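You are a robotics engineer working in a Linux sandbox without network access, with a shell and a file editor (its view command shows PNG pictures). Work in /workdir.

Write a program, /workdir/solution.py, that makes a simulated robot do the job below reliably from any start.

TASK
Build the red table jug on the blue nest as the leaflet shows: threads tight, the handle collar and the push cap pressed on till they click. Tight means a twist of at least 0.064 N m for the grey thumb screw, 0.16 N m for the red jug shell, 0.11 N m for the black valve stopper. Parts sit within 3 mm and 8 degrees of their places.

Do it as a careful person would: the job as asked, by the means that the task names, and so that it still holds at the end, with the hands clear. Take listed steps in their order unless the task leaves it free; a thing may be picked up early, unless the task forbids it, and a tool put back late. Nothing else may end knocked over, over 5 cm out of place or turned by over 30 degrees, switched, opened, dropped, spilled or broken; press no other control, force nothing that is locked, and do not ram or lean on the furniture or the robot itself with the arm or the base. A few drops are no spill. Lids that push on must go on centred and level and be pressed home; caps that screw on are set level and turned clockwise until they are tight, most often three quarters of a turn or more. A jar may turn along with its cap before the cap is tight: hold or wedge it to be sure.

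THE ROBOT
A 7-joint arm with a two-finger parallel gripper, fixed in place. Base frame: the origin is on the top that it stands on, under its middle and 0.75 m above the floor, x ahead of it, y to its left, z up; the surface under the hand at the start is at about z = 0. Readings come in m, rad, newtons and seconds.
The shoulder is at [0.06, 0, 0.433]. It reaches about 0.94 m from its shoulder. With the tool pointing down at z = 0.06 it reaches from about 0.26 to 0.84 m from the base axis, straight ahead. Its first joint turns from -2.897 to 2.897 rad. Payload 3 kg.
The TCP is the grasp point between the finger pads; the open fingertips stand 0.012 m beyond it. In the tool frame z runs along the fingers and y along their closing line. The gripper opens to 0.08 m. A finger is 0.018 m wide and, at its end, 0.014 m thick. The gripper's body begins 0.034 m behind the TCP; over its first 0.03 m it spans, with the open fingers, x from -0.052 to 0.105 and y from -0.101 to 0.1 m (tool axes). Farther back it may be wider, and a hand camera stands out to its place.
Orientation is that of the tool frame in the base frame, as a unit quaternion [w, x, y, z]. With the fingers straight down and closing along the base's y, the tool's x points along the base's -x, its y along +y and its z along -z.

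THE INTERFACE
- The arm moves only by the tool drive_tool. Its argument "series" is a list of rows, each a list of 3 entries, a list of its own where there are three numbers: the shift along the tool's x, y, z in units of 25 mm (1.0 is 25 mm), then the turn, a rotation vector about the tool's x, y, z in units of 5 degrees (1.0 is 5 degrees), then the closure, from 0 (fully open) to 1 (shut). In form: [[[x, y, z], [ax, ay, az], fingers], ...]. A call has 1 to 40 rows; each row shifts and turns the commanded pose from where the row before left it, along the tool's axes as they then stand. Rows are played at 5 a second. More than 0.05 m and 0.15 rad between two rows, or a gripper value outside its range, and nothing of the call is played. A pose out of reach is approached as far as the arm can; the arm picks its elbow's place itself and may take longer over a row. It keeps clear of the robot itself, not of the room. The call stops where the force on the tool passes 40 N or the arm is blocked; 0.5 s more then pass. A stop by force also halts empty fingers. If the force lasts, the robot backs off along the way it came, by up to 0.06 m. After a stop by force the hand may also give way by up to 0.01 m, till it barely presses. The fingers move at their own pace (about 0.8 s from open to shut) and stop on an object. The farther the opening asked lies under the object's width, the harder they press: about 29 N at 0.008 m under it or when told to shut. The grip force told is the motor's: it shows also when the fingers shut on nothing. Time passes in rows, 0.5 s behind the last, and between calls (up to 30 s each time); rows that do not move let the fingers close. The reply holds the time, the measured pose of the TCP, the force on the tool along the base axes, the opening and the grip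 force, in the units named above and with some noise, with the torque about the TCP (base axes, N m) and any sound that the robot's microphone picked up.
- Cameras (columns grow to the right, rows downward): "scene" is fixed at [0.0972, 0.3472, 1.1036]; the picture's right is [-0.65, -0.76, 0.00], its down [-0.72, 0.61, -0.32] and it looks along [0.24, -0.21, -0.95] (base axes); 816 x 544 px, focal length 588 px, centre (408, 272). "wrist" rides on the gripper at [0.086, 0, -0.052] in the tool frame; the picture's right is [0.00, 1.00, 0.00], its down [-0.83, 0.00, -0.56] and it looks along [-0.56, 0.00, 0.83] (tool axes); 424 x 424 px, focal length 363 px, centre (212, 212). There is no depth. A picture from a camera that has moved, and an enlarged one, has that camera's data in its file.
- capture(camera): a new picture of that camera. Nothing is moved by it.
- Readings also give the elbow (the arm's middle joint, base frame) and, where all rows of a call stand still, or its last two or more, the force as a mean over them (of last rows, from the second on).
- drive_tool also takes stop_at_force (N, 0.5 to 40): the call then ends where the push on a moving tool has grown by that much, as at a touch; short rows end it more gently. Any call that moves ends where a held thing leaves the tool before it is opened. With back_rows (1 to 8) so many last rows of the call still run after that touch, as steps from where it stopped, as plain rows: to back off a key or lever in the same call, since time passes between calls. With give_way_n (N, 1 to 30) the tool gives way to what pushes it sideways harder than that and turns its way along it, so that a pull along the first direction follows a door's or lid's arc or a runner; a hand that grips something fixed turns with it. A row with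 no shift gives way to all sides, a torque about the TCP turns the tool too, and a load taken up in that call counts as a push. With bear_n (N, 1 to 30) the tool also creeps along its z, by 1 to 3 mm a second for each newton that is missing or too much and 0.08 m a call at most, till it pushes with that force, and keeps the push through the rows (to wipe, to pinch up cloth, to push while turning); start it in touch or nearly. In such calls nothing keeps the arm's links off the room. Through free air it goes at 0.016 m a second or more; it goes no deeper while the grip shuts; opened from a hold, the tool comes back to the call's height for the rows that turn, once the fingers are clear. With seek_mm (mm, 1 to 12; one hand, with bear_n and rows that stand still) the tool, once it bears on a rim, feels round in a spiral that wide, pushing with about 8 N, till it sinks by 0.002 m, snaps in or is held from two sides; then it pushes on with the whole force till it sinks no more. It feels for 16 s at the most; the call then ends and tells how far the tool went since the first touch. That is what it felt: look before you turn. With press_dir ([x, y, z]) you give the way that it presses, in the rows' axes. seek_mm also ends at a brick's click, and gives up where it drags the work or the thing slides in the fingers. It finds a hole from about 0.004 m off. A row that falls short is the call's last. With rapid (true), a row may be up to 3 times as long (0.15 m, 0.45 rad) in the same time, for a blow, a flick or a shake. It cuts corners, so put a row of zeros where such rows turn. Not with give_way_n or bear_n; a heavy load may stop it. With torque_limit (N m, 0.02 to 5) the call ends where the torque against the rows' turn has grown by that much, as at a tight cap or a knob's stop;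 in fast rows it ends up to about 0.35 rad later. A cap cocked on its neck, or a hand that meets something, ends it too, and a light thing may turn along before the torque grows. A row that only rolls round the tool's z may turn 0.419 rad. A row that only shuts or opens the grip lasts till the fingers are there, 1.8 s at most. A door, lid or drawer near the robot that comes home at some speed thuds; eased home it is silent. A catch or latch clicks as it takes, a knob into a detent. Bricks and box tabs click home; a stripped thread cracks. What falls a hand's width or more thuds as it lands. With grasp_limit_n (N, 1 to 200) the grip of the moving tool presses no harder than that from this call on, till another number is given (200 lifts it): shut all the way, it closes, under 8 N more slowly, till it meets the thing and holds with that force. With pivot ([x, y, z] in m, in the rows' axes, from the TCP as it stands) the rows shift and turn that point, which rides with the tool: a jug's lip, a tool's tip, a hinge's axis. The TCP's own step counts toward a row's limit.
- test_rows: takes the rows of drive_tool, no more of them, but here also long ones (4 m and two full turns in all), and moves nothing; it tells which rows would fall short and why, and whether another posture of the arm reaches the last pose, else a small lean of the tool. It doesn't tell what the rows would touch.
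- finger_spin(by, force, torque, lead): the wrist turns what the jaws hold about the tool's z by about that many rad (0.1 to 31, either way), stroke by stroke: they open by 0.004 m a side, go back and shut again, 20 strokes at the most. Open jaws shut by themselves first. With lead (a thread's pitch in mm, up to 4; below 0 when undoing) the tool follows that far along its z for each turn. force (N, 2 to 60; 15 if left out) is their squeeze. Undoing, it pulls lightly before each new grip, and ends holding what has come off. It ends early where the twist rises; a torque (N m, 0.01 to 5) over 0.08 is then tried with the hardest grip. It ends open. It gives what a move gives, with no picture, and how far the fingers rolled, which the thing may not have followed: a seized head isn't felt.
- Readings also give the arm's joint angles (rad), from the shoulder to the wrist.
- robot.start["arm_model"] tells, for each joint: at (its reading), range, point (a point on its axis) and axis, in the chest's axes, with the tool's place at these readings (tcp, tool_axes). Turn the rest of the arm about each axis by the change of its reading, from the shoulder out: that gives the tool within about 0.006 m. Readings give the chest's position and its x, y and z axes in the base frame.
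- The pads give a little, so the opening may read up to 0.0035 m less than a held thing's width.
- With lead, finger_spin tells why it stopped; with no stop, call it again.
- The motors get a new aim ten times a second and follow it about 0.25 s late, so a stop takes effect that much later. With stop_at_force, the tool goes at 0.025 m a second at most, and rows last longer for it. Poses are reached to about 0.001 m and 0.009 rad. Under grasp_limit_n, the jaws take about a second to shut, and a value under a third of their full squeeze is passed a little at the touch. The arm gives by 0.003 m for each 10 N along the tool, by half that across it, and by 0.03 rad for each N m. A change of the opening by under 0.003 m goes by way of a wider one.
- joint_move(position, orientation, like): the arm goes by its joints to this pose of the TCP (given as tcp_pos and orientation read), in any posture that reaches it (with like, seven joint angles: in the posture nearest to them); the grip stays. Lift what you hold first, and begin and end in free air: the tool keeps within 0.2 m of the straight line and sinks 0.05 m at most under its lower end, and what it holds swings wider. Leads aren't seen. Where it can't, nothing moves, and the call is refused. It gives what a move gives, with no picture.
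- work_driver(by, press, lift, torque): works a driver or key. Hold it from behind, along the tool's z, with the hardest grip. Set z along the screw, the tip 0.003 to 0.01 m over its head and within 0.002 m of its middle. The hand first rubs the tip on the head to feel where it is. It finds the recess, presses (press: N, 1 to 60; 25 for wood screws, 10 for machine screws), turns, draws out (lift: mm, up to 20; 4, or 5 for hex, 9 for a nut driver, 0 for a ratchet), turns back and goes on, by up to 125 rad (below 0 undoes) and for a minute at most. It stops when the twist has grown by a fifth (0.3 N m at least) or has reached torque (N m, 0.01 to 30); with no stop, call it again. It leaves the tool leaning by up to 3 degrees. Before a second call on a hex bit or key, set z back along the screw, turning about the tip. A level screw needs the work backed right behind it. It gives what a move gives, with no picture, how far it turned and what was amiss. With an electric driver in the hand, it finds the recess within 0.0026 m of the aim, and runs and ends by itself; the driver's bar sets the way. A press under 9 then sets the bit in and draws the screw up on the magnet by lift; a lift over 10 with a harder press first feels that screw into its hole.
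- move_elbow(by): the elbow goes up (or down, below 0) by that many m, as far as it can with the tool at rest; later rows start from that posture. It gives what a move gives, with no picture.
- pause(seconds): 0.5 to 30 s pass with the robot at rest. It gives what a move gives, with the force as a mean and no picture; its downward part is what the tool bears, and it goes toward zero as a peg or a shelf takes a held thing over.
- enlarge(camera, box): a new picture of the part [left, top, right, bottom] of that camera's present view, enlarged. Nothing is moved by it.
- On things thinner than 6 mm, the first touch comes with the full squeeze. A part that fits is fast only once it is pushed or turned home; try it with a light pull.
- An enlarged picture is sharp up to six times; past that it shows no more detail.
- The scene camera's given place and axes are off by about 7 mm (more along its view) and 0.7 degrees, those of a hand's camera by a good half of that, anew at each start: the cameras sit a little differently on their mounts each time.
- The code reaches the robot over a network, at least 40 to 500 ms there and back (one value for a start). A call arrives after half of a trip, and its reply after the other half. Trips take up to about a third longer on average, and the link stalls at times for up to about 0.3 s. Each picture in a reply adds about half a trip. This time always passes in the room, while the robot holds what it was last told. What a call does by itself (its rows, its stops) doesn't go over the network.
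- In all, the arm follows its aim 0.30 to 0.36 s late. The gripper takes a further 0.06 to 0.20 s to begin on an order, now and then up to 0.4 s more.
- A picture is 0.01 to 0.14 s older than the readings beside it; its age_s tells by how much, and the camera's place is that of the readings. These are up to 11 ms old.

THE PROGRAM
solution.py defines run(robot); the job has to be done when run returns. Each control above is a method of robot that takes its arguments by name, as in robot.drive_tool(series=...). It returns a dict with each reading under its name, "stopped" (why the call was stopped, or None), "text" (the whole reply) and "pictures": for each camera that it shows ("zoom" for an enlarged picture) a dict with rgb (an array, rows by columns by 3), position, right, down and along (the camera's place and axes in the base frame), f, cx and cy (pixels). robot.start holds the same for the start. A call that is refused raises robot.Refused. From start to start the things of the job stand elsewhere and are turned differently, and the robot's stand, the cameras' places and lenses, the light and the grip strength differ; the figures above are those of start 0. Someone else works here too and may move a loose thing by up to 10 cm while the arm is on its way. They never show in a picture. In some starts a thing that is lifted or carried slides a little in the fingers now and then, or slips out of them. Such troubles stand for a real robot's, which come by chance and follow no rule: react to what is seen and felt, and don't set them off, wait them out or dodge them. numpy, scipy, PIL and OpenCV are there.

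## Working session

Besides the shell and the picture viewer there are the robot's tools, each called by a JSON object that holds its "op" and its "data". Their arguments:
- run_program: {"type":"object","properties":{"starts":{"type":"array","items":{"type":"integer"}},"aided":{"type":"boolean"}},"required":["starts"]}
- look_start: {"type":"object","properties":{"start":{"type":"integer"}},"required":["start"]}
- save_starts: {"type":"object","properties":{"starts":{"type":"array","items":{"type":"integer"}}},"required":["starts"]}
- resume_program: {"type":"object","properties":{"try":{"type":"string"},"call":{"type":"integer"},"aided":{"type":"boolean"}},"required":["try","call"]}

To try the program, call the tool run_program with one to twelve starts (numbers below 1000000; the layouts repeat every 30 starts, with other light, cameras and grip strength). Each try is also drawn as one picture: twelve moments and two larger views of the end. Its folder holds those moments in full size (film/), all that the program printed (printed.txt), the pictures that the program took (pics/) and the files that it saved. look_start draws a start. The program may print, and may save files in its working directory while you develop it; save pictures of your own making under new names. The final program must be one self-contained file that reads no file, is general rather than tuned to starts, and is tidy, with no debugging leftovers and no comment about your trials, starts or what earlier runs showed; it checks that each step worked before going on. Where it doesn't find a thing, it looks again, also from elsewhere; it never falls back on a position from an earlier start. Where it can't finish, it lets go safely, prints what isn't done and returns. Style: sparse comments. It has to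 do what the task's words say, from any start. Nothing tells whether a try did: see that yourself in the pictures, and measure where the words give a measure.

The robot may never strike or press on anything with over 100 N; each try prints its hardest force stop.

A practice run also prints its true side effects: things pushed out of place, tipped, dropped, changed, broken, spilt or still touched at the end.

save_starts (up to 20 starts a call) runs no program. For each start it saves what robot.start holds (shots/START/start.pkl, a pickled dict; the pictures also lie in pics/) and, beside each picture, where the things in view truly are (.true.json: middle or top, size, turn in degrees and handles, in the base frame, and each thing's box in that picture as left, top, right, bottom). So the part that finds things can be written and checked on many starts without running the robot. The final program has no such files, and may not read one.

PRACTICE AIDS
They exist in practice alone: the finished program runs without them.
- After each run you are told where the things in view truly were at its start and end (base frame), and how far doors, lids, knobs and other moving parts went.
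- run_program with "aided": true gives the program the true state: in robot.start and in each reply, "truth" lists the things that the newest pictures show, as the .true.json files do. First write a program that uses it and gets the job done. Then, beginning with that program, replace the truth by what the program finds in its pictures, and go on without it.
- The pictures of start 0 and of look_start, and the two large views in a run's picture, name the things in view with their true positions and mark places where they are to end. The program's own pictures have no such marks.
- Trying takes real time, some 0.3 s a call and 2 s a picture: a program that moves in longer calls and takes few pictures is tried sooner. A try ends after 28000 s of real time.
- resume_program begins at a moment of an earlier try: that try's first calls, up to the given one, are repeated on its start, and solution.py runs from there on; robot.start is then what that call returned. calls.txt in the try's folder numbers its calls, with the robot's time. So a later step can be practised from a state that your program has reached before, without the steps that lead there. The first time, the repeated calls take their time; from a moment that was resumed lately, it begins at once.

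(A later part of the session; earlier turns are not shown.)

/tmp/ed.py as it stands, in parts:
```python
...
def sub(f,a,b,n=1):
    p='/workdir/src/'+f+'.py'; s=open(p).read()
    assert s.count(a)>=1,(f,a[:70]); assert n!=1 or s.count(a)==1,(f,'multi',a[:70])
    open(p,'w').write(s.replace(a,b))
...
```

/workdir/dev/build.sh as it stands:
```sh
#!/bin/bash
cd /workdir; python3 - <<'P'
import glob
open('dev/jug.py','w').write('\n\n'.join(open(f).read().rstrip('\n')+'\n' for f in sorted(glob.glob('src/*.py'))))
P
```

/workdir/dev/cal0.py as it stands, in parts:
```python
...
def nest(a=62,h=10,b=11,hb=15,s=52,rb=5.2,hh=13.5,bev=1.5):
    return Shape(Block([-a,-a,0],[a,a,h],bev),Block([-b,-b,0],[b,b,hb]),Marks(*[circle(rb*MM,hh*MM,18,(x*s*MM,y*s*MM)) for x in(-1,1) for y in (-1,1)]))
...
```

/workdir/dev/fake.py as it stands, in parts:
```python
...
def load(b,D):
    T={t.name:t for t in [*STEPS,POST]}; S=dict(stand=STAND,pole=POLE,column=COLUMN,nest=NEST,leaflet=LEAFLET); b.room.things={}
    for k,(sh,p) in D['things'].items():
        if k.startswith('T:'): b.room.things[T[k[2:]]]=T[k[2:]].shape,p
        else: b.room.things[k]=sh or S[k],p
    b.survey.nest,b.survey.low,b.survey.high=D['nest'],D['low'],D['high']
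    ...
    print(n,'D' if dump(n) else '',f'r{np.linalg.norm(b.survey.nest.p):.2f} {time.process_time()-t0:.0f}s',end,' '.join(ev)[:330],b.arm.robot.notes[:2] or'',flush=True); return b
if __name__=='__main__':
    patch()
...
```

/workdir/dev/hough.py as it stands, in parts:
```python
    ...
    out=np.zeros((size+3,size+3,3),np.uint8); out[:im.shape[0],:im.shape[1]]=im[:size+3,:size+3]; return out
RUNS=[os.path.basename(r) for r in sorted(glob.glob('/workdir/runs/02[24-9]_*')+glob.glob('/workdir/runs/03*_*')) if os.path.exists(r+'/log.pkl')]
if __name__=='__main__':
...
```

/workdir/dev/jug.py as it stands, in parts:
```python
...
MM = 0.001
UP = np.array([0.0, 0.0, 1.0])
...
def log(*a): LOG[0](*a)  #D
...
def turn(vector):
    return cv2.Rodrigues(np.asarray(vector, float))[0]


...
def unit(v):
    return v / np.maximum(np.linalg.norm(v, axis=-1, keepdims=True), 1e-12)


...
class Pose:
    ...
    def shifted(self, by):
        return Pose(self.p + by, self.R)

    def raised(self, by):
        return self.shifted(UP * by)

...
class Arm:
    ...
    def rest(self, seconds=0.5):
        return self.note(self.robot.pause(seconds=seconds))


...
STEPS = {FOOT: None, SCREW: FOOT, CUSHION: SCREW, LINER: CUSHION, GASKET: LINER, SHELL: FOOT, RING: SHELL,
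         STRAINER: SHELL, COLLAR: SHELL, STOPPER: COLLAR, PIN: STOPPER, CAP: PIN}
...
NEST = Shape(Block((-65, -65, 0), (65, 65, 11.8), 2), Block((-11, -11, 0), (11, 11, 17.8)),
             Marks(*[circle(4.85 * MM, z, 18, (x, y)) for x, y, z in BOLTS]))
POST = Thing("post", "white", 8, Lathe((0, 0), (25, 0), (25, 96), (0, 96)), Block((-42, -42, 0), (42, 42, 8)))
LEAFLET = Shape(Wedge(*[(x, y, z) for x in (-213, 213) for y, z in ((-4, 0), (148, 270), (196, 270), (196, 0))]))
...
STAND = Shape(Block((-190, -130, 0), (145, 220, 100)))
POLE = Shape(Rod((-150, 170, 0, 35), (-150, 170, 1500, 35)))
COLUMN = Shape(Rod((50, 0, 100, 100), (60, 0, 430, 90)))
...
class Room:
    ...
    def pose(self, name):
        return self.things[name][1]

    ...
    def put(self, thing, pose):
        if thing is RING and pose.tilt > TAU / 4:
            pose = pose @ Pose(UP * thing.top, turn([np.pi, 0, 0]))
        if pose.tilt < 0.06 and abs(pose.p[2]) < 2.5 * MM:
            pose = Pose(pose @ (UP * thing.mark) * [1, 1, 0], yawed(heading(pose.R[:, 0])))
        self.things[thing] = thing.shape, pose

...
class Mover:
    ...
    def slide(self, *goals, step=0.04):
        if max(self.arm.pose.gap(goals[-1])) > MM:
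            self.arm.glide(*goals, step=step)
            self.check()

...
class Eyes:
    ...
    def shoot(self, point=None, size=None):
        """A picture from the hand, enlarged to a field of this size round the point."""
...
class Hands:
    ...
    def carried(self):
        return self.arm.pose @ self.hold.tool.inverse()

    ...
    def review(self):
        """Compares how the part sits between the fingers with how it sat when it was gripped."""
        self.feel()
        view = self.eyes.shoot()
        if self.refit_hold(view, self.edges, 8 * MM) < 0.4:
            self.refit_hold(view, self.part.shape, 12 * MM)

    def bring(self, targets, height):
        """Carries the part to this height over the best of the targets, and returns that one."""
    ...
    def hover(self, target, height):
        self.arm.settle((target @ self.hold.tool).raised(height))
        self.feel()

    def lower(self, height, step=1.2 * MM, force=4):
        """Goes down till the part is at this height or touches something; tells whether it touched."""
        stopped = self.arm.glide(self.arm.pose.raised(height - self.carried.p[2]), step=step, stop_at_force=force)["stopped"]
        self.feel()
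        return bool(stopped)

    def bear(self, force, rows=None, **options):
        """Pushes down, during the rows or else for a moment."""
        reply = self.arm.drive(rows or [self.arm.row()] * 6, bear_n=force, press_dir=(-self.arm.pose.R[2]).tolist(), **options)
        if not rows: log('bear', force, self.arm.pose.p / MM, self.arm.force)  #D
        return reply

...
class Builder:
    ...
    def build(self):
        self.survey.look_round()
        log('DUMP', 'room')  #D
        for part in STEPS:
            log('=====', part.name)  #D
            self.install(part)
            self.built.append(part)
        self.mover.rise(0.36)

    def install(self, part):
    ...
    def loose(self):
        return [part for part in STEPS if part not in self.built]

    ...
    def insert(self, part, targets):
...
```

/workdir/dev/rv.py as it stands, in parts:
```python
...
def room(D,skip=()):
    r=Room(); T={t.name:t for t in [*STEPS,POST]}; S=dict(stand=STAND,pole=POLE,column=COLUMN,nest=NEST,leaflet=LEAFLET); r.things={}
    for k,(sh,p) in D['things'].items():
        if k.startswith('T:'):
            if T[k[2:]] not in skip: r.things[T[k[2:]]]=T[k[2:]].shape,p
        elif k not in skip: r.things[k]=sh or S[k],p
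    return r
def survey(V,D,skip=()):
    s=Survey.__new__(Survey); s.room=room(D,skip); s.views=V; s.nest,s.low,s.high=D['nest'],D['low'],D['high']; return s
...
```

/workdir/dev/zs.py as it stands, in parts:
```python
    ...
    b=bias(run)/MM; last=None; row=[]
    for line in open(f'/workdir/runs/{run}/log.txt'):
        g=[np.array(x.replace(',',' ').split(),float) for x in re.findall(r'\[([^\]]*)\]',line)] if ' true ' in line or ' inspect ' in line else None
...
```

```bash
cd /workdir; cat src/g_find.py; cat runs/027_start146/printed.txt; sed -n 100,199p src/c_vision.py
```

```text
# ---------------------------------------------------------------- finding things

class Patch:
    """One colour's fit round a point of a view, scaled to cells of a given size."""

    def __init__(self, view, thing, point, half, cell):
        self.view, self.shape, self.glossy = view, thing.shape, thing.colour == "steel"
        self.origin, self.scale, self.count = view.project(point), view.grain(point) / cell, int(half / cell)
        pixels = self.origin + grid((0, 0), self.count, 1, 0)[..., 1::-1] / self.scale
        self.fit = view.colour(thing.colour, pixels).astype(np.float32)
        self.clear = cv2.blur(view.shows(pixels).astype(np.float32), (int(1.3 * self.shape.span / cell),) * 2)

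    def cells(self, points):
        return (self.view.project(points) - self.origin) * self.scale + self.count

    def stamp(self, pose):
        """Weights that are positive on the shape's picture and negative round it."""
        points, normals = self.shape.surface
        cells = self.cells(pose @ points) - self.cells(pose @ self.shape.core)
        half = int(np.abs(cells).max()) + 6
        columns, rows = np.rint(cells + half).astype(int).T
        whole, body = np.zeros((2, 2 * half + 1, 2 * half + 1), np.uint8)
        whole[rows, columns] = 1
        shown = slice(None)
        if self.glossy:
            sight, normals = unit(self.view.camera.p - pose.p), normals @ pose.R.T
            shown = (normals @ sight > 0) & (2 * (normals @ sight) * normals[:, 2] > sight[2])
        body[rows[shown], columns[shown]] = 1
        whole, body = (cv2.morphologyEx(mask, cv2.MORPH_CLOSE, np.ones((3, 3))) for mask in (whole, body))
        halo = cv2.dilate(whole, np.ones((9, 9))) - cv2.dilate(whole, np.ones((2, 2)))
        return (body / max(body.sum(), 1) - halo / halo.sum()).astype(np.float32)

    def likeness(self, pose, shifts):
        """How well the shape matches at each shift from the pose; NaN where it is out of view."""
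        cells = self.cells(pose @ self.shape.core + shifts)[None]
        scores = cv2.filter2D(self.fit, -1, self.stamp(pose), borderType=cv2.BORDER_CONSTANT)
        return np.where(sample(self.clear, cells)[0] > 0.85, sample(scores, cells)[0], np.nan)


def consensus(scores):
    """The mean over the views that see a place, without the worst of them, which may be blocked."""
    ranked, count = -np.sort(-scores, 0), np.isfinite(scores).sum(0)
    used = np.minimum(count, np.maximum(np.ceil(0.7 * count), 2))
    taken = np.arange(len(scores)).reshape(-1, *[1] * count.ndim) < used
    return np.where(taken, ranked, 0).sum(0) / (used + 0.4)


def showing(views, point, most=7):
    """The views that show the point best."""
    views = [view for view in views if view.shows(view.project(point))]
    return sorted(views, key=lambda view: view.grain(point) * (1 + np.abs(view.project(point) / view.size - 0.5).max()))[:most]


def blobs(views, thing, places, upright):
    """The places of a grid that show most of the thing's colour, the best first."""
    cell, points = np.linalg.norm(places[1, 0] - places[0, 0]), thing.shape.surface[0]
    if upright:
        height, radii = thing.mark, np.linalg.norm(points[np.abs(points[:, 2] - thing.mark) < 3 * MM, :2], axis=1)
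        inner, outer = radii.min() * (thing in (RING, GASKET)) - cell / 2, radii.max()
    else:
        inner, outer = -1, thing.shape.high[1]
        height = min(outer, thing.shape.high[2] / 2 + 0.01)
    plans = [view.plan(thing.colour, places + UP * height) for view in views]
    plan = consensus(np.array([np.where(seen, fit, np.nan) for fit, seen in plans], np.float32))
    scores = smeared(plan, disc(outer, cell, inner)) - 0.7 * smeared(plan, disc(outer + 0.016, cell, outer + 0.005))
    tops = (scores == ndimage.maximum_filter(scores, int(2 * min(outer, 0.03) / cell) + 3)) & (scores > 0.04)
    return places[tops][np.argsort(-scores[tops])]


@dataclass
class Find:
    score: float
    pose: Pose


def best(finds):
    return max(finds, key=lambda find: find.score, default=Find(0.0, None))


def leading(finds, count, apart=0.0):
    """The best finds, each turned against those before it by at least an angle."""
    kept = []
    for find in sorted(finds, key=lambda find: -find.score):
        if len(kept) < count and all(find.pose.gap(other.pose)[1] >= apart for other in kept):
            kept.append(find)
    return kept


class Search:
    """Matches a thing's outline to the views round a point."""

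    def __init__(self, views, thing, point, half):
        self.shape, self.point, self.half = thing.shape, point, half
        self.cell = max(self.shape.span / 26, 1.4 * MM)
        reach = np.linalg.norm(self.shape.skin - self.shape.core, axis=1).max()
        self.patches = [Patch(view, thing, point, 1.2 * (half + reach) + 0.015, self.cell) for view in showing(views, point)]

    def match(self, pose, half, lifts=(0,)):
        if not self.patches:
            return Find(0.0, pose)
        shifts = np.vstack([grid((0, 0), half, self.cell, lift).reshape(-1, 3) for lift in lifts])
        scores = consensus(np.array([patch.likeness(pose, shifts) for patch in self.patches]))
        return Find(scores.max(), pose.shifted(shifts[scores.argmax()]))

    def lying(self, axes, lifts=(0,)):
        return self.match(self.shape.resting(axes, self.point), self.half, lifts)

    def climb(self, find, *steps):
        """Turns and shifts the match as long as that betters it."""
        for step in steps:
            for _ in range(5):
                core = find.pose @ self.shape.core
                poses = [Pose(core, turn(step * axis) @ find.pose.R) @ Pose(-self.shape.core) for axis in np.r_[np.eye(3), -np.eye(3)]]
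                poses = [pose.raised(max(-(pose @ self.shape.skin)[:, 2].min(), 0)) for pose in poses]
                found = best(self.match(pose, 3 * self.cell, np.arange(-1, 3) * self.cell) for pose in poses)
                if found.score <= find.score:
                    break
                find = found
        return find

    def any_way(self, rests):
        """The best matches for lying in one of these ways at any heading, also on top of something."""
        finds = [self.lying(yawed(yaw) @ axes, (0, 0.006, 0.012, 0.02)) for axes in rests
                 for yaw in ([0] if self.shape.round and abs(axes[2, 2]) > 0.99 else np.arange(20) * TAU / 20)]
        finds = leading(finds, 4, 0.6)
        return finds if self.shape.round else leading([self.climb(find, 0.2, 0.1) for find in finds], 2, 0.3)


def confirm(views, thing, find, play, room):
    """Fits a find's edges, and adds the share of them that is seen to its score."""
    views, pose = showing(views, find.pose @ thing.shape.core, 5), find.pose
    if not views:
        return Find(0.0, pose)
    for widening in (2.5 if thing.colour == "steel" else 1, 1):
        pose, score = refit(views, thing.shape, pose, play * np.repeat([widening, 1], 3), screens=room.near(pose.p, thing))
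    return Find(find.score + score, pose)
The jug is built.
sim 1758 real 2036 cpu 168 mem 252 ['351:Gone the thumb screw has moved', '1608:SLID valve pin [-2.36  0.07  1.45] 1.15']
            keep &= ~screen.hides(place.inverse() @ (pose @ points), place.inverse() @ camera.p)
        self.view, self.points, self.tangents, self.pixels = view, points[keep], tangents[keep], pixels[keep]
        along = unit(along[keep])
        self.normals = along[:, ::-1] * [1, -1]
        self.grain = np.linalg.norm(pose.p - camera.p) / view.focal
        half = int(reach / self.grain) + 4
        self.offsets = np.arange(-half, half + 0.1, 0.5)
        self.strength = np.zeros((len(self.points), len(self.offsets)))
        self.peaks = np.full(self.strength.shape, np.inf)
        if len(self.points):
            self.scan(along)

    def scan(self, along):
        line = self.pixels[:, None] + self.offsets[:, None] * self.normals[:, None]
        tones = sum(self.view.tones(line + s * along[:, None]) for s in (-1.5, 0, 1.5)) / 3
        slope = np.zeros_like(self.strength)
        slope[:, 2:-2] = np.linalg.norm(tones[:, 4:] - tones[:, :-4], axis=-1)
        left, right = np.roll(slope, 1, 1), np.roll(slope, -1, 1)
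        peak = (slope > left) & (slope >= right) & (slope > 0.04) & (left > 0) & (right > 0)
        fine = 0.25 * (right - left) / np.maximum(2 * slope - left - right, 1e-9)
        self.peaks = np.where(peak, self.offsets + fine, np.inf)
        self.strength = np.where(peak, slope ** 2 / (slope ** 2 + 0.12 ** 2), 0)

    def moved(self, pose, camera=None):
        return ((self.view.project(pose @ self.points, camera) - self.pixels) * self.normals).sum(1)

    def pull(self, moved, width):
        """For each edge point: how far off its likeliest step lies, and how much that counts."""
        misses = self.peaks - moved[:, None]
        weights = self.strength * np.exp(-0.5 * (misses / width) ** 2)
        rows, best = np.arange(len(moved)), weights.argmax(1)
        weight = weights[rows, best]
        return np.where(weight > 0, misses[rows, best], 0), weight

    def support(self, moved, width):
        """How much of a step the edge points land on, for each row of shifts."""
        spread = max(width / self.grain, 0.8)
        near = np.exp(-0.5 * ((self.offsets[:, None] - self.offsets) / spread) ** 2)
        field = np.pad(np.minimum(self.strength @ near, self.strength.max(1, keepdims=True)), ((0, 0), (1, 1)))
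        cells = np.clip(np.rint(2 * (moved - self.offsets[0])) + 1, 0, field.shape[1] - 1).astype(int)
        return field[np.arange(len(field)), cells].sum(-1)


def as_seen(view, shape, pose):
    """The shape's edges, moved onto the steps that the view shows beside them; None if it shows too few."""
    trace = Trace(view, shape, pose, 1.2 * MM)
    miss, weight = trace.pull(np.zeros(len(trace.points)), 0.8 * MM / trace.grain)
    depth = (pose @ trace.points - view.camera.p) @ view.camera.R[:, 2]
    shifts = trace.normals * (miss * depth / view.focal)[:, None] @ view.camera.R[:, :2].T
    keep = weight > 0.3
    return Shape(Marks(((trace.points + shifts @ pose.R)[keep], trace.tangents[keep]))) if keep.sum() > 25 else None


def align(traces, place, values, reach, prior, trials=None):
    """Moves the values till the edges lie on the steps. place(values, view) gives (pose, camera)."""
    values, prior = np.array(values, float), np.array(prior, float)
    nudges = np.diag(prior * 1e-3)
    slopes = [np.stack([t.moved(*place(values + n, t.view)) - t.moved(*place(values, t.view)) for n in nudges], 1) * 1e3
              for t in traces]
    if trials is not None:
        supports = sum(trace.support(trials / prior @ slope.T, 0.5 * MM) for trace, slope in zip(traces, slopes))
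        values, reach = values + trials[np.argmax(supports)], 1.6 * MM
    for width in np.geomspace(reach / 2, 0.15 * MM, 10):
        normal, push, weights = np.eye(len(values)), -values / prior, []
        for trace, slope in zip(traces, slopes):
            spread = max(width / trace.grain, 0.8)
            miss, weight = trace.pull(trace.moved(*place(values, trace.view)), spread)
            normal += slope.T * weight @ slope / (2 * spread) ** 2
            push += slope.T @ (weight * miss) / (2 * spread) ** 2
            weights.append(weight)
        values += prior * np.linalg.solve(normal, push)
    weights = np.concatenate(weights)
    return values, weights.mean() if len(weights) > 20 else 0.0


def fit(views, shape, place, prior, reach=2 * MM, screens=(), rounds=2, trials=None):
    """Fits a shape to the views; returns the values and the share of its edges that were found."""
    values = np.zeros(len(prior))
    for _ in range(rounds):
        traces = [Trace(view, shape, place(values, view)[0], reach, place(values, view)[1], screens) for view in views]
        values, score = align(traces, place, values, reach, prior, trials)
        reach, trials = np.clip(reach / 2.5, 0.8 * MM, 1.6 * MM), None
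    return values, score


def refit(views, shape, pose, play, frame=None, screens=()):
    """The pose that fits best within the play: three shifts and three turns, along the frame's axes and about its origin."""
    play = np.maximum(play, 1e-6)
    frame = frame or Pose(pose @ shape.middle)
    local = frame.inverse() @ pose

    def place(values, view):
        return frame @ Pose(values[:3], turn(values[3:])) @ local, view.camera

    reach = np.linalg.norm(play[:3]) + np.linalg.norm(play[3:]) * shape.span
    trials = None
    if reach > 1.5 * MM:
        trials = np.random.default_rng(0).uniform(-1, 1, (4000, 6)) * play * np.linspace(0, 1, 4000)[:, None] ** 0.3
    values, score = fit(views, shape, place, play, min(reach, 25 * MM), screens, 3, trials)
    return place(values, views[0])[0], score
```

```bash
cd /workdir; for s in 120 125 127 128 130 137 138 143 146 148 149; do echo -n "$s: "; awk '/=====/{if(p)printf "%s:%d(%s) ",p,n,h; p=$NF; n=0; h=""} / touch /{n++; s=$0; sub(/.*touch \[[^]]*\] /,"",s); split(s,a," "); if(n<=3) h=h" "a[1]} END{printf "%s:%d(%s)\n",p,n,h}' runs/027_start$s/log.txt; done; cat src/e_plan.py | sed -n 1,225p
```

```text
120: foot:1( 1.60) screw:1( 3.90) cushion:1( -0.09) liner:1( 0.30) gasket:15( 6.50 5.70 5.70) shell:2( -3.38 4.22) ring:1( -0.05) strainer:1( -0.00) collar:14( 7.67 7.06 6.56) stopper:1( 2.72) pin:1( 2.24) cap:1( -1.36)
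125: foot:1( 0.80) screw:1( 3.50) cushion:1( -0.19) liner:1( -0.31) gasket:5( 5.20 5.30 5.20) shell:2( -2.28 4.03) ring:1( -1.23) strainer:1( 1.12) collar:1( -2.28) stopper:0()
127: foot:1( -0.20) screw:1( 3.90) cushion:1( -0.30) liner:1( 0.24) gasket:1( -0.29) shell:6( -3.50 9.70 10.43) ring:1( -0.44) strainer:1( 0.20) collar:1( -0.74) stopper:1( 2.80) pin:2( 2.90 2.41) cap:1( -0.31)
128: foot:1( 0.20) screw:2( 6.99 3.99) cushion:1( -0.40) liner:1( 0.21) gasket:1( -0.20) shell:2( -2.70 5.00) ring:1( -0.20) strainer:1( -0.01) collar:9( 9.82 9.71 4.37) stopper:1( 3.82) pin:1( 0.11) cap:1( -0.69)
130: foot:1( -0.30) screw:1( 3.80) cushion:1( -0.20) liner:1( 0.10) gasket:1( 0.00) shell:1( -5.90) ring:1( -0.10) strainer:1( -0.10) collar:0()
137: foot:1( -0.10) screw:1( 3.70) cushion:1( -0.50) liner:1( -0.14) gasket:2( 6.30 -0.10) shell:1( -8.30) ring:1( 0.11) strainer:2( 4.31 -0.02) collar:0()
138: foot:1( 0.00) screw:1( 3.60) cushion:1( -0.40) liner:1( 0.30) gasket:1( -0.20) shell:1( -8.30) ring:1( -0.66) strainer:1( -0.20) collar:1( -0.76) stopper:1( 2.01) pin:1( 2.45) cap:1( -1.31)
143: foot:1( 0.20) screw:1( 3.50) cushion:1( -0.51) liner:1( 0.30) gasket:2( 5.80 -0.10) shell:2( -3.04 4.56) ring:1( -0.33) strainer:1( -0.10) collar:1( -0.81) stopper:1( 3.18) pin:1( 0.10) cap:1( -0.07)
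146: foot:1( -0.00) screw:1( 3.60) cushion:1( -0.31) liner:1( 0.30) gasket:1( 0.00) shell:2( -3.10 4.60) ring:1( -0.59) strainer:1( 0.00) collar:1( -0.81) stopper:1( 3.10) pin:6( 16.70 16.48 16.79) cap:1( -0.89)
148: foot:2( 3.50 0.20) screw:1( 3.70) cushion:1( -0.40) liner:1( 0.13) gasket:1( -0.28) shell:1( -8.46) ring:1( -0.06) strainer:1( 0.48) collar:1( -0.10) stopper:2( 6.13 3.81) pin:1( 1.46) cap:1( -0.81)
149: foot:1( -0.10) screw:1( 3.80) cushion:2( 2.60 -0.30) liner:1( 0.39) gasket:1( -1.00) shell:3( -0.78 12.00 4.33) ring:1( -0.70) strainer:1( 0.00) collar:3( 6.80 6.61 -1.39) stopper:1( 2.20) pin:1( 0.21) cap:2( 1.63 0.09)
# ---------------------------------------------------------------- room and paths

def crust(low, high, spacing=15):
    """Points on the faces of a box."""
    axes = [np.linspace(a, b, int(np.ceil((b - a) / spacing)) + 1) for a, b in zip(low, high)]
    points = np.stack(np.meshgrid(*axes), -1).reshape(-1, 3)
    return points[((points == low) | (points == high)).any(1)] * MM


PALM = np.vstack([crust((-22, -103, -50), (22, 103, -37), 11), crust((-22, -103, -115), (22, 103, -60), 22),
                  crust((-53, -17, -88), (-29, 17, -48)),
                  crust((76, -14, -88), (111, 14, -52)), crust((28, -10, -108), (90, 10, -88)),
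                  crust((-45, -45, -160), (45, 45, -115), 30), crust((-20, -92, -160), (20, -45, -120), 25)])
FINGER = np.vstack([crust((-9, 0, -9), (9, 14.5, 12), 7), crust((-10, 2, -22), (10, 20, -14), 10),
                    crust((-10, 2, -37), (10, 26, -30), 12)])
FAR = 40 * MM
LIFTS = ((0, 0), (-0.025, 0), (0, 0.25), (0.04, 0), (-0.05, 0), (0, 0.5), (0.04, 0.3), (-0.1, 0), (0.08, 0.1), (0.05, 0.6),
         (-0.16, 0), (0.12, 0.4))


def fingers(width):
    one = FINGER + [0, width / 2, 0]
    return np.vstack([one, one * [1, -1, 1]])


def hand(width):
    return np.vstack([fingers(width), PALM])


def spread(poses, points):
    """The points as each of the poses places them."""
    return np.array([pose @ points for pose in poses])


class Room:
    """Where things are, as far as known."""

    def __init__(self):
        self.things = {"stand": (STAND, Pose()), "pole": (POLE, Pose()), "column": (COLUMN, Pose())}
        self.floor = 0.0

    def pose(self, name):
        return self.things[name][1]

    def near(self, point, *skip):
        """The things that may hide something at this point."""
        return [(shape, pose) for thing, (shape, pose) in self.things.items()
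                if isinstance(thing, Thing) and thing not in skip and np.linalg.norm(pose @ shape.middle - point) < shape.span + 0.1]

    def in_jug(self, part):
        return part in self.things and np.linalg.norm((self.pose(part).p - self.pose("nest").p)[:2]) < 12 * MM

    def put(self, thing, pose):
        if thing is RING and pose.tilt > TAU / 4:
            pose = pose @ Pose(UP * thing.top, turn([np.pi, 0, 0]))
        if pose.tilt < 0.06 and abs(pose.p[2]) < 2.5 * MM:
            pose = Pose(pose @ (UP * thing.mark) * [1, 1, 0], yawed(heading(pose.R[:, 0])))
        self.things[thing] = thing.shape, pose

    def distance(self, points, skip=(), far=FAR):
        flat = np.ascontiguousarray(points.reshape(-1, 3).T)
        nearest, low, high = np.full(flat.shape[1], far), flat.min(1), flat.max(1)
        for name, (shape, pose) in self.things.items():
            middle, half = pose @ shape.middle, np.abs(pose.R) @ (shape.high - shape.middle) + far
            if name not in skip and (middle + half > low).all() and (middle - half < high).all():
                local = pose.R.T @ (flat - middle[:, None])
                close = (np.abs(local) < (shape.high - shape.middle + far)[:, None]).all(0)
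                if close.any():
                    nearest[close] = np.minimum(nearest[close], shape.distance(local.T[close] + shape.middle))
        return nearest.reshape(points.shape[:-1])

    def clearance(self, points, skip=()):
        return np.minimum(self.distance(points, skip), points[..., 2] - self.floor).min(-1)


class Mover:
    """Moves the hand, with what it holds, through the room."""

    def __init__(self, arm, room):
        self.arm, self.room, self.kinematics = arm, room, arm.kinematics
        self.load = np.zeros((0, 3))

    def outline(self):
        return np.vstack([hand(self.arm.width), self.load])

    def forearm_clearance(self, joints):
        _, points, axes = self.kinematics.forward(joints)
        elbow, wrist, _, flange = points[3:]
        bulge = wrist + 0.08 * axes[5]
        points = np.vstack([np.linspace(elbow, wrist, 7), np.linspace(wrist - 0.24 * axes[4], bulge, 6),
                            np.linspace(bulge, wrist, 3), np.linspace(wrist, flange - 0.107 * axes[6], 3)])
        return min(self.room.distance(points, ("column",), 0.12).min(), points[:, 2].min()) - 0.07

    def posture(self, goal):
        joints = self.kinematics.solve(goal, self.arm.joints, 0.02)
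        return joints if joints is not None and self.forearm_clearance(joints) > 0 else None

    def onward(self, goal, joints, most=1.3):
        """Joint angles for the goal in the same kind of posture as those given, or None."""
        found = self.kinematics.solve(goal, joints, 3)
        return found if found is not None and np.abs(found - joints).max() < most else None

    def above(self, pose, joints, height, room=0.0):
        """The way up to a height, shifted or leant as far as the arm and the room asked for need, and the joint angles there; or None."""
        if height <= pose.p[2]:
            return [pose], joints
        outward, outline = spoke(heading(pose.p - self.kinematics.shoulder)), self.outline()
        least = min(self.room.clearance(pose @ outline) - 1.5 * MM, 5 * MM)
        for shift, lean in LIFTS:
            lifted = Pose(pose.p + UP * (height - pose.p[2]) + shift * outward, turn(lean * np.cross(UP, outward)) @ pose.R)
            way = line(pose, lifted)
            if all(self.kinematics.roomy(step, 0.05) for step in way[1:]):
                clearance = self.room.clearance(spread(way, outline))
                found = self.onward(lifted, joints) if clearance.min() > least and clearance[-1] > room else None
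                if found is not None:
                    return [pose, lifted], found
        return None

    def wriggle(self, pose, joints, height, room=0.0):
        """The same for a winding way round whatever hangs over the hand."""
        outline = self.outline()
        least = min(self.room.clearance(pose @ outline) - 1.5 * MM, 4 * MM)
        waiting, seen, order = [(0.0, 0, [pose], joints)], set(), itertools.count(1)
        while waiting and len(seen) < 500:
            _, _, way, joints = heapq.heappop(waiting)
            here = way[-1]
            cell = tuple(np.rint(np.r_[here.p / 0.015, turn_of(pose.R.T @ here.R) / 0.12]))
            if cell in seen:
                continue
            seen.add(cell)
            clearance = self.room.clearance(spread(line(way[max(len(way) - 2, 0)], here), outline))
            joints = self.onward(here, joints, 0.45) if len(way) > 1 and clearance.min() > least else joints
            if clearance.min() <= least or joints is None or (len(way) > 1 and self.forearm_clearance(joints) < 0):
                continue
            if here.p[2] >= height and clearance[-1] > room:
                return way, joints
            steps = [here.backed(0.025), here.raised(0.03)] + [here.shifted(0.02 * spoke(angle)) for angle in np.arange(6) * TAU / 6]
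            steps += [Pose(here.p, turn(0.17 * axis) @ here.R) for axis in np.r_[np.eye(3), -np.eye(3)]]
            for step in steps:
                cost = 0.004 * len(way) - min(step.p[2], height) - 0.06 * step.tilt - 0.8 * min(clearance[-1], 0.02)
                heapq.heappush(waiting, (cost, next(order), way + [step], joints))
        return None

    def sweep(self, start, goal):
        """Poses and joint angles on the way by the joints."""
        joints = np.linspace(start, goal, int((np.abs(goal - start) * [1, 1, 1, 1, 0.5, 0.5, 0.3]).max() / 0.03) + 2)
        return [self.kinematics.forward(q)[0] for q in joints], joints

    def route(self, goal, joints, margin, thorough):
        """The ways up to both ends of the swing that leads to the goal: low with a load, else over the heads of the parts."""
        start, outline = self.arm.pose, self.outline()
        cruise = 0.19 if not len(self.load) and np.linalg.norm((goal.p - start.p)[:2]) > 0.1 else 0
        heights = np.r_[0, np.arange(min(start.p[2], goal.p[2]) + 0.025, 0.62, 0.03)]
        heights = sorted(heights, key=lambda height: max(height, min(start.p[2], goal.p[2])) < cruise)
        options = [(self.above, height, room) for room in (0.0, margin) for height in heights]
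        options += [(self.wriggle, height, margin) for height in (0.2, 0.3, 0.4, 0.5) if thorough]
        best = -0.6 * margin, None
        for lift, height, room in options:
            if best[0] >= 0 or (best[1] and lift == self.wriggle):
                break
            first = lift(start, self.arm.joints, height, room)
            last = first and lift(goal, joints, height, room)
            if last is None:
                continue
            poses, angles = self.sweep(first[1], last[1])
            slack = self.room.clearance(spread(poses, outline)).min() - margin
            if slack > best[0]:
                slack = min(slack, *(self.forearm_clearance(q) + 2 * MM for q in angles[::3]))
            if slack > min(best[0] + MM, 0):
                best = slack, (first, last)
        if best[1] is None:
            log('DUMP', 'route', goal, joints)  #D
            raise NoWay("no free way")
        if max(len(best[1][0][0]), len(best[1][1][0])) > 2: log('wriggle', len(best[1][0][0]), len(best[1][1][0]), best[0] / MM)  #D
        return best[1]

    def swing(self, goal, joints):
        """Goes by the joints, in pieces that each stay near their chord."""
        poses, angles = self.sweep(self.arm.joints, joints)
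        points, first = np.array([pose.p for pose in poses]), 0
        poses[-1] = goal
        while first < len(poses) - 1:
            last = len(poses) - 1
            while last > first + 1:
                piece = points[first:last + 1]
                stray = np.linalg.norm(piece - np.linspace(piece[0], piece[-1], len(piece)), axis=1).max()
                if stray < 0.14 and piece[:, 2].min() > min(piece[0, 2], piece[-1, 2]) - 0.03:
                    break
                last = (first + 2 * last) // 3
            try:
                self.arm.jump(poses[last], angles[last])
            except self.arm.robot.Refused as refusal:
                raise NoWay(str(refusal)) from None
            self.check()
            first = last

    def check(self):
        if self.arm.reply["stopped"]:
            raise Trouble("stopped on the way: " + self.arm.reply["stopped"])

    def slide(self, *goals, step=0.04):
        if max(self.arm.pose.gap(goals[-1])) > MM:
            self.arm.glide(*goals, step=step)
            self.check()

    def rise(self, height):
        pose, joints = self.arm.pose, self.arm.joints
        lifted = self.above(pose, joints, height) or self.wriggle(pose, joints, height)
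        self.slide(*lifted[0] if lifted else [pose.raised(height - pose.p[2])])

    def travel(self, goal, joints=None, thorough=True):
        joints = self.posture(goal) if joints is None else joints
        if joints is None:
            raise NoWay("out of reach")
        (up, _), (down, joints) = self.route(goal, joints, 16 * MM, thorough)
        self.slide(*up[1:] or up)
        self.swing(down[-1], joints)
        self.slide(*down[::-1])
        if self.arm.pose.gap(goal)[0] > 8 * MM:
            raise NoWay("the arm fell short")


def line(start, goal):
    length, angle = start.gap(goal)
    return [start.toward(goal, share) for share in np.linspace(0, 1, int((length + 0.1 * angle) / 0.012) + 2)]
```

```bash
cd /workdir; cat dev/rv.py; cat dev/ed.py; sed -n 1,60p dev/fake.py; grep -h ' cal ' runs/027_start130/log.txt; sed -n '550,560p' runs/027_start130/calls.txt | cut -c1-150
```

```text
"""Rebuilds the survey's views of a run."""
import sys,pickle,glob,json; sys.path.insert(0,'/workdir/dev')
import numpy as np, cv2, jug
from jug import *
from pics import entries
np.set_printoptions(precision=2,suppress=True,linewidth=200)
LAY=pickle.load(open('/workdir/dev/layouts.pkl','rb'))
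def picture(f):
    j=json.load(open(f[:-4]+'.json')); j['rgb']=cv2.imread(f)[...,::-1].copy(); return j
def load(run):
    L=entries(run); run='/workdir/runs/'+run; f=glob.glob(run+'/dump_room*')[0]; D=pickle.load(open(f,'rb')); last=int(f.split('_')[-1][:-4])
    cor=Pose(*[l for l in L if l['n']<=last][-1]['cor']); V=[]
    for l in L:
        if l['n']>last or l['cam']!='wrist' or l['kind']!='capture': continue
        v=View(picture(l['file']),cor,l['width']); v.balance[:2]=D['tint']; v.n=l['n']; V.append(v)
    return V,D,LAY[int(run.split('start')[1])%30]
def room(D,skip=()):
    r=Room(); T={t.name:t for t in [*STEPS,POST]}; S=dict(stand=STAND,pole=POLE,column=COLUMN,nest=NEST,leaflet=LEAFLET); r.things={}
    for k,(sh,p) in D['things'].items():
        if k.startswith('T:'):
            if T[k[2:]] not in skip: r.things[T[k[2:]]]=T[k[2:]].shape,p
        elif k not in skip: r.things[k]=sh or S[k],p
    return r
def survey(V,D,skip=()):
    s=Survey.__new__(Survey); s.room=room(D,skip); s.views=V; s.nest,s.low,s.high=D['nest'],D['low'],D['high']; return s
RUNS=sorted(f.split('/')[-2] for f in glob.glob('/workdir/runs/*/dump_room*'))
import sys
def sub(f,a,b,n=1):
    p='/workdir/src/'+f+'.py'; s=open(p).read()
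    assert s.count(a)>=1,(f,a[:70]); assert n!=1 or s.count(a)==1,(f,'multi',a[:70])
    open(p,'w').write(s.replace(a,b))
def func(f,start,end,new):
    """replace from the line starting with `start` up to (not including) the line starting with `end` (or EOF)"""
    p='/workdir/src/'+f+'.py'; s=open(p).read(); i=s.index(start); j=len(s) if end is None else s.index(end,i+1)
    open(p,'w').write(s[:i]+new+s[j:])
"""Kinematic harness: the real planning code on a fake arm with perfect sight."""
import sys,pickle,glob,time,os; sys.path.insert(0,'/workdir/dev')
import numpy as np, jug
from jug import *
np.set_printoptions(precision=2,suppress=True,linewidth=200)
from spy import fmt
LAY=pickle.load(open('/workdir/dev/layouts.pkl','rb')); BY={p.name.split()[-1]:p for p in STEPS}
BENCH={}
class Robot:
    class Refused(Exception): pass
    def __init__(s,n):
        s.start=pickle.load(open(f'/workdir/shots/{n}/start.pkl','rb')); s.K=Kinematics(s.start); s.q=np.array(s.start['joint angles']); s.pose=s.K.forward(s.q)[0]; s.w=.08; s.notes=[]; s.b=None; s.calls=0
    def reply(s):
        s.calls+=1; x,y,z,w=Rotation.from_matrix(s.pose.R).as_quat()
        return {'tcp_pos':s.pose.p,'orientation':[w,x,y,z],'joint angles':s.q,'grip_width':s.w,'wrist_force':[0,0,0],'torque':[0,0,0],'stopped':None}
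    def drive_tool(s,series,**k):
        for sh,ro,c in series:
            s.pose=s.pose@Pose(np.array(sh)*.025,turn(np.radians(np.array(ro)*5))); s.w=.08*(1-c) if c<1 else s.grip
            if any(sh) or any(ro):
                o=s.K.postures(s.pose); o=o[((o>s.K.low)&(o<s.K.high)).all(1)]
                if not len(o) or np.abs(o-s.q).max(1).min()>.6: s.notes.append(f'unreachable {fmt(s.pose.p/MM)}'); continue
                s.q=o[np.argmin(((o-s.q)**2).sum(1)+.03*np.minimum(s.K.strain(o),3))]
        return s.reply()
    def joint_move(s,position,orientation,like):
        w,x,y,z=orientation; s.pose=Pose(position,Rotation.from_quat([x,y,z,w]).as_matrix()); s.q=np.array(like); return s.reply()
    def pause(s,seconds): return s.reply()
def dump(n):
    f=[f for f in sorted(glob.glob('/workdir/runs/*/dump_room*')) if int(f.split('start')[1].split('/')[0])%30==n%30]
    return pickle.load(open(f[-1],'rb')) if f else None
def load(b,D):
    T={t.name:t for t in [*STEPS,POST]}; S=dict(stand=STAND,pole=POLE,column=COLUMN,nest=NEST,leaflet=LEAFLET); b.room.things={}
    for k,(sh,p) in D['things'].items():
        if k.startswith('T:'): b.room.things[T[k[2:]]]=T[k[2:]].shape,p
        else: b.room.things[k]=sh or S[k],p
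    b.survey.nest,b.survey.low,b.survey.high=D['nest'],D['low'],D['high']
def make(n):
    r=Robot(n); b=Builder(r); r.b=b; D=dump(n)
    if D:
        load(b,D)
        for k,p in BY.items():
            if p not in b.room.things: b.room.things[p]=p.shape,Pose(np.array(LAY[n][k]['centre'])*[1,1,0]) if k!='collar' else b.room.pose(POST)@Pose([-.004,-.0015,.0814],yawed(np.pi))
        return b
    D=dump(0); load(b,D); L=LAY[n]; V=[View(r.start['pictures'][c]) for c in('scene','wrist')]
    yaw=np.radians(round(L['leaflet']['yaw']/45)*45) if 'leaflet' in L else np.radians(BENCH.get(n,-135)); nest=Pose(spot_nest(V)[0],yawed(yaw)); move=nest@D['nest'].inverse(); T=b.room.things
    for k in('nest','walls','clutter',POST): T[k]=T[k][0],move@T[k][1]
    T.pop('tall',None); b.survey.nest=nest; T['camera']=T['camera'][0],V[0].camera
    T['leaflet']=(LEAFLET,move@T['leaflet'][1]) if 'leaflet' not in L else (LEAFLET,Pose(np.array(L['leaflet']['centre'])*[1,1,0],yawed(np.radians(L['leaflet']['yaw'])))@Pose([0,-.096,0]))
    for k,p in BY.items():
        if k!='collar': T[p]=p.shape,Pose(np.array(L[k]['centre'])*[1,1,0],yawed(np.radians(L[k]['yaw'])))
    T[COLLAR]=COLLAR.shape,T[POST][1]@Pose([-.004,-.0015,.0814],yawed(np.pi))
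    return b
def patch():
    Eyes.shoot=lambda s,*a:True; jug.refit=lambda v,sh,pose,*a,**k:(pose,.6); jug.as_seen=lambda *a:None; jug.socket_heading=lambda v,p:p
    pick=Hands.pick
    def pick2(s,part,hold): s.arm.robot.grip=hold.width; pick(s,part,hold)
    Hands.pick=pick2
    def lower(s,height,step=0,force=0):
        p=s.part; c=s.carried; on=np.linalg.norm((c.p-s.room.pose('nest').p)[:2])<.01
        rest=p.seat+PROUD.get(p,0)*(p not in CLICKS) if on else c.p[2]-(c@p.shape.surface[0])[:,2].min()
        s.arm.glide(s.arm.pose.raised(max(height,rest)-c.p[2])); return True
30 #25 cal 7 7 [406.96  44.56   0.  ] 44.73 [ 0.36  2.22 -6.74] [0.04 0.13 0.22] 0.82 [-0.42  0.92  0.  ]
98 #73 cal 12 12 [407.04  44.7   -0.  ] -134.96 [ 0.9  -0.49 -5.94] [-0.3   0.07 -0.1 ] 0.82 [-0.43  0.85  0.  ]
550 804.8 s drive_tool
551 806.1 s joint_move
552 807.1 s drive_tool
553 807.4 s enlarge
554 810.5 s joint_move
555 811.5 s drive_tool
556 811.6 s enlarge
557 822.8 s drive_tool
558 826.0 s joint_move
559 827.6 s drive_tool
560 827.7 s capture
```

{"op": "save_starts", "data": {"starts": [120,125,127,128,130,137,143,146]}}

```text
shots/120: start.pkl, pics/000_scene.true.json, pics/000_wrist.true.json
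shots/125: start.pkl, pics/000_scene.true.json, pics/000_wrist.true.json
shots/127: start.pkl, pics/000_scene.true.json, pics/000_wrist.true.json
shots/128: start.pkl, pics/000_scene.true.json, pics/000_wrist.true.json
shots/130: start.pkl, pics/000_scene.true.json, pics/000_wrist.true.json
shots/137: start.pkl, pics/000_scene.true.json, pics/000_wrist.true.json
shots/143: start.pkl, pics/000_scene.true.json, pics/000_wrist.true.json
shots/146: start.pkl, pics/000_scene.true.json, pics/000_wrist.true.json
```

```bash
cd /workdir; cat > dev/again.py <<'EOF'
"""Resumes a try at the start of a step: restores the Builder from that try's dumps and log."""
import sys,pickle,glob,re; sys.path.insert(0,'/workdir/dev')
import numpy as np, jug, spy
from jug import *
T={t.name:t for t in [*STEPS,POST]}; S=dict(stand=STAND,pole=POLE,column=COLUMN,nest=NEST,leaflet=LEAFLET)
def nums(s): return np.array([float(x) for x in re.findall(r'-?\d+\.?\d*',s)])
def where(run,name):
    """last moving call before the step"""
    n=[int(l.split()[1][1:]) for l in open(f'/workdir/runs/{run}/log.txt') if '=====' in l and l.strip().endswith(name)][0]
    C=[l.split() for l in open(f'/workdir/runs/{run}/calls.txt') if l[0].isdigit()]
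    c=[c for c in C if int(c[0])<=n and c[3] in('drive_tool','joint_move','pause')][-1]
    return n,int(c[0]),float(c[1])
def restore(b,run,name):
    n,_,_=where(run,name); d=f'/workdir/runs/{run}'; f=glob.glob(f'{d}/dump_step_{n}.pkl')
    D=pickle.load(open((f or glob.glob(d+'/dump_room*'))[0],'rb')); b.room.things={}
    for k,(sh,p) in D['things'].items():
        if k.startswith('T:'): b.room.things[T[k[2:]]]=T[k[2:]].shape,p
        else: b.room.things[k]=sh or S[k],p
    b.survey.nest,b.survey.low,b.survey.high,b.eyes.tint=D['nest'],D['low'],D['high'],D['tint']
    L=[l for l in pickle.load(open(d+'/log.pkl','rb')) if l['n']<=n]; b.eyes.correction=Pose(*L[-1]['cor'])
    lines=[l for l in open(d+'/log.txt') if l[0].isdigit() and int(l.split()[1][1:])<=n]
    b.arm.bias=nums([l for l in lines if ' cal ' in l][-1].split('[')[-1])*MM
    b.built=list(itertools.takewhile(lambda p:not p.name.endswith(name),STEPS))
    if not f:
        for p in b.built:
            v=[l for l in lines if ' inspect '+p.name in l][-1].split('['); foot,top=nums(v[1])[:3]*MM,nums(v[2])[:3]*MM
            axis=unit(top-foot); b.room.put(p,Pose(foot,turn(np.cross(UP,axis))@b.survey.nest.R))
        for p in b.loose():
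            if any(' move '+p.name in l for l in lines):
                t=[t for l in L for t in l['truth'] or () if t['name'].endswith(p.name)][-1]; b.room.things.pop(p,None); b.last_seen[p]=np.array(t['centre'])
def go(robot,cases,body=None):
    run,first,last=min(cases,key=lambda c:abs(where(c[0],c[1])[2]-robot.start['time']))
    def f(s):
        s.start=pickle.load(open(f"/workdir/shots/{run.split('start')[1]}/start.pkl",'rb')); s.start.pop('truth',None); s.limit+=1000
        b=Builder(s); restore(b,run,first); b.arm.rest(); print(run)
        if body: return body(b,s)
        for part in b.loose():
            log('=====',part.name); b.install(part); b.built.append(part)
            if part.name.endswith(last): break
    spy.go(robot,jug,f)
if __name__=='__main__':
    for r in sys.argv[2:]: print(r,where(r,sys.argv[1]))
EOF
python3 - <<'EOF'
import sys; sys.path.insert(0,'/workdir/dev')
from ed import *
sub('k_build',"""            log('=====', part.name)  #D
""","""            log('=====', part.name)  #D
            log('DUMP', 'step')  #D
""")
EOF
bash dev/build.sh; python3 dev/again.py collar 027_start130 027_start137 027_start143 027_start120 027_start128; python3 dev/again.py gasket 027_start120 027_start125
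```

```text
027_start130 (556, 555, 811.5)
027_start137 (766, 766, 1289.9)
027_start143 (616, 615, 868.7)
027_start120 (605, 604, 891.3)
027_start128 (578, 577, 939.0)
027_start120 (289, 288, 446.9)
027_start125 (381, 380, 592.3)
```

```bash
cd /workdir; python3 - <<'EOF'
s=open('dev/again.py').read()
s=s.replace("""    n=[int(l.split()[1][1:]) for l in open(f'/workdir/runs/{run}/log.txt') if '=====' in l and l.strip().endswith(name)][0]
""","""    n,t=[(int(l.split()[1][1:]),float(l.split()[0])) for l in open(f'/workdir/runs/{run}/log.txt') if '=====' in l and l.strip().endswith(name)][0]
""").replace("if int(c[0])<=n and c[3]","if float(c[1])<=t+.51 and c[3]")
open('dev/again.py','w').write(s)
EOF
python3 dev/again.py collar 027_start130 027_start137 027_start143
cat > solution.py <<'EOF'
import sys; sys.path.insert(0,'/workdir/dev')
import again, jug
from jug import *
def wrench(arm,n): return np.mean([[*arm.rest()["torque"],*arm.force] for _ in range(n)],0)
def rest_on_neck(self,part,targets):
    hands,arm=self.hands,self.arm
    target=hands.bring(targets,part.entry+4*MM); log('tool z',arm.pose.R[:,2],'y',arm.pose.R[:,1],'target',target.p/MM)
    W=np.array([wrench(arm,1) for _ in range(8)]); log('noise',W.mean(0),W.std(0)*100)
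    for off in ((0,0),(2.5,0),(0,2.5),(-2.5,0),(0,-2.5),(1.2,0),(0,1.2),(-1.2,0),(0,-1.2),(0,0)):
        t=target.shifted(np.r_[off,0]*MM)
        hands.hover(t,14*MM); zero=wrench(arm,3); log('zero',off,zero); self.eyes.shoot()
        hit=hands.lower(part.seat+3*MM,0.6*MM,2.0); log('low',hit,(hands.carried.p-target.p)/MM,arm.force)
        if hit:
            hands.bear(3); w=wrench(arm,3)-zero; F,tq=w[3:],w[:3]; p=arm.pose.p+np.cross(F,tq)/(F@F); c=hands.carried.p
            p=p+F*(c[2]+5*MM-p[2])/F[2]; log('contact',(p-c)/MM,'F',F,'tq',tq,'at',(c-target.p)/MM)
        hands.review()
        self.mover.slide(arm.pose.raised(target.p[2]+14*MM-hands.carried.p[2]),step=.004)
    raise SystemExit
jug.Builder.rest_on_neck=rest_on_neck
def run(robot):
    try: again.go(robot,[('027_start130','collar','collar'),('027_start137','collar','collar')])
    except SystemExit: pass
EOF
python3 -c "import solution"
```

```text
027_start130 (556, 555, 811.5)
027_start137 (766, 763, 1279.7)
027_start143 (616, 615, 868.7)
```

{"op": "resume_program", "data": {"try": "027_start130", "call": 555, "aided": true}}

```text
start 130: the program ran to its end; ended at 1060 s after 191 calls; force stops 0; side effects: tj collar is still touched; picture: runs/029_start130/film.png
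truly, at the start (base frame, m): black jug foot middle [0.582, 0.284, 0.013], turned 150.0 degrees; brown rubber cushion middle [0.715, 0.303, 0.01], turned -144.0 degrees; wide glass liner middle [0.565, 0.029, 0.056], turned -50.0 degrees; white neck gasket middle [0.331, 0.124, 0.006], turned -46.0 degrees; gold trim ring middle [0.444, -0.314, 0.005], turned 108.0 degrees; steel tea strainer middle [0.527, 0.179, 0.023], turned -95.0 degrees; yellow valve pin middle [0.231, 0.133, 0.015], turned -6.0 degrees; grey thumb screw middle [0.446, 0.198, 0.013], turned 138.0 degrees; red jug shell middle [0.663, 0.138, 0.072], turned 42.0 degrees; black handle collar middle [0.349, -0.37, 0.026], turned -69.0 degrees; black valve stopper middle [0.509, -0.11, 0.014], turned 135.0 degrees; red push cap middle [0.413, -0.077, 0.009], turned 10.0 degrees; jug leaflet middle [0.681, -0.146, 0.133], turned -138.0 degrees
truly, at the end (base frame, m): black jug foot middle [0.407, 0.046, 0.025], turned 133.0 degrees; gold trim ring middle [0.407, 0.046, 0.154], turned 169.0 degrees; steel tea strainer middle [0.406, 0.046, 0.158], turned -124.0 degrees; yellow valve pin middle [0.231, 0.133, 0.015], turned -6.0 degrees; red jug shell middle [0.407, 0.046, 0.1], turned -159.0 degrees; black handle collar middle [0.392, 0.057, 0.155], turned -30.0 degrees; red push cap middle [0.413, -0.077, 0.009], turned 10.0 degrees; jug leaflet middle [0.681, -0.146, 0.133], turned -138.0 degrees
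027_start130
sim 1060 real 314 cpu 24 mem 177 ['963:SLID handle collar [ 0.95 -0.27  0.27] 1.14']
```

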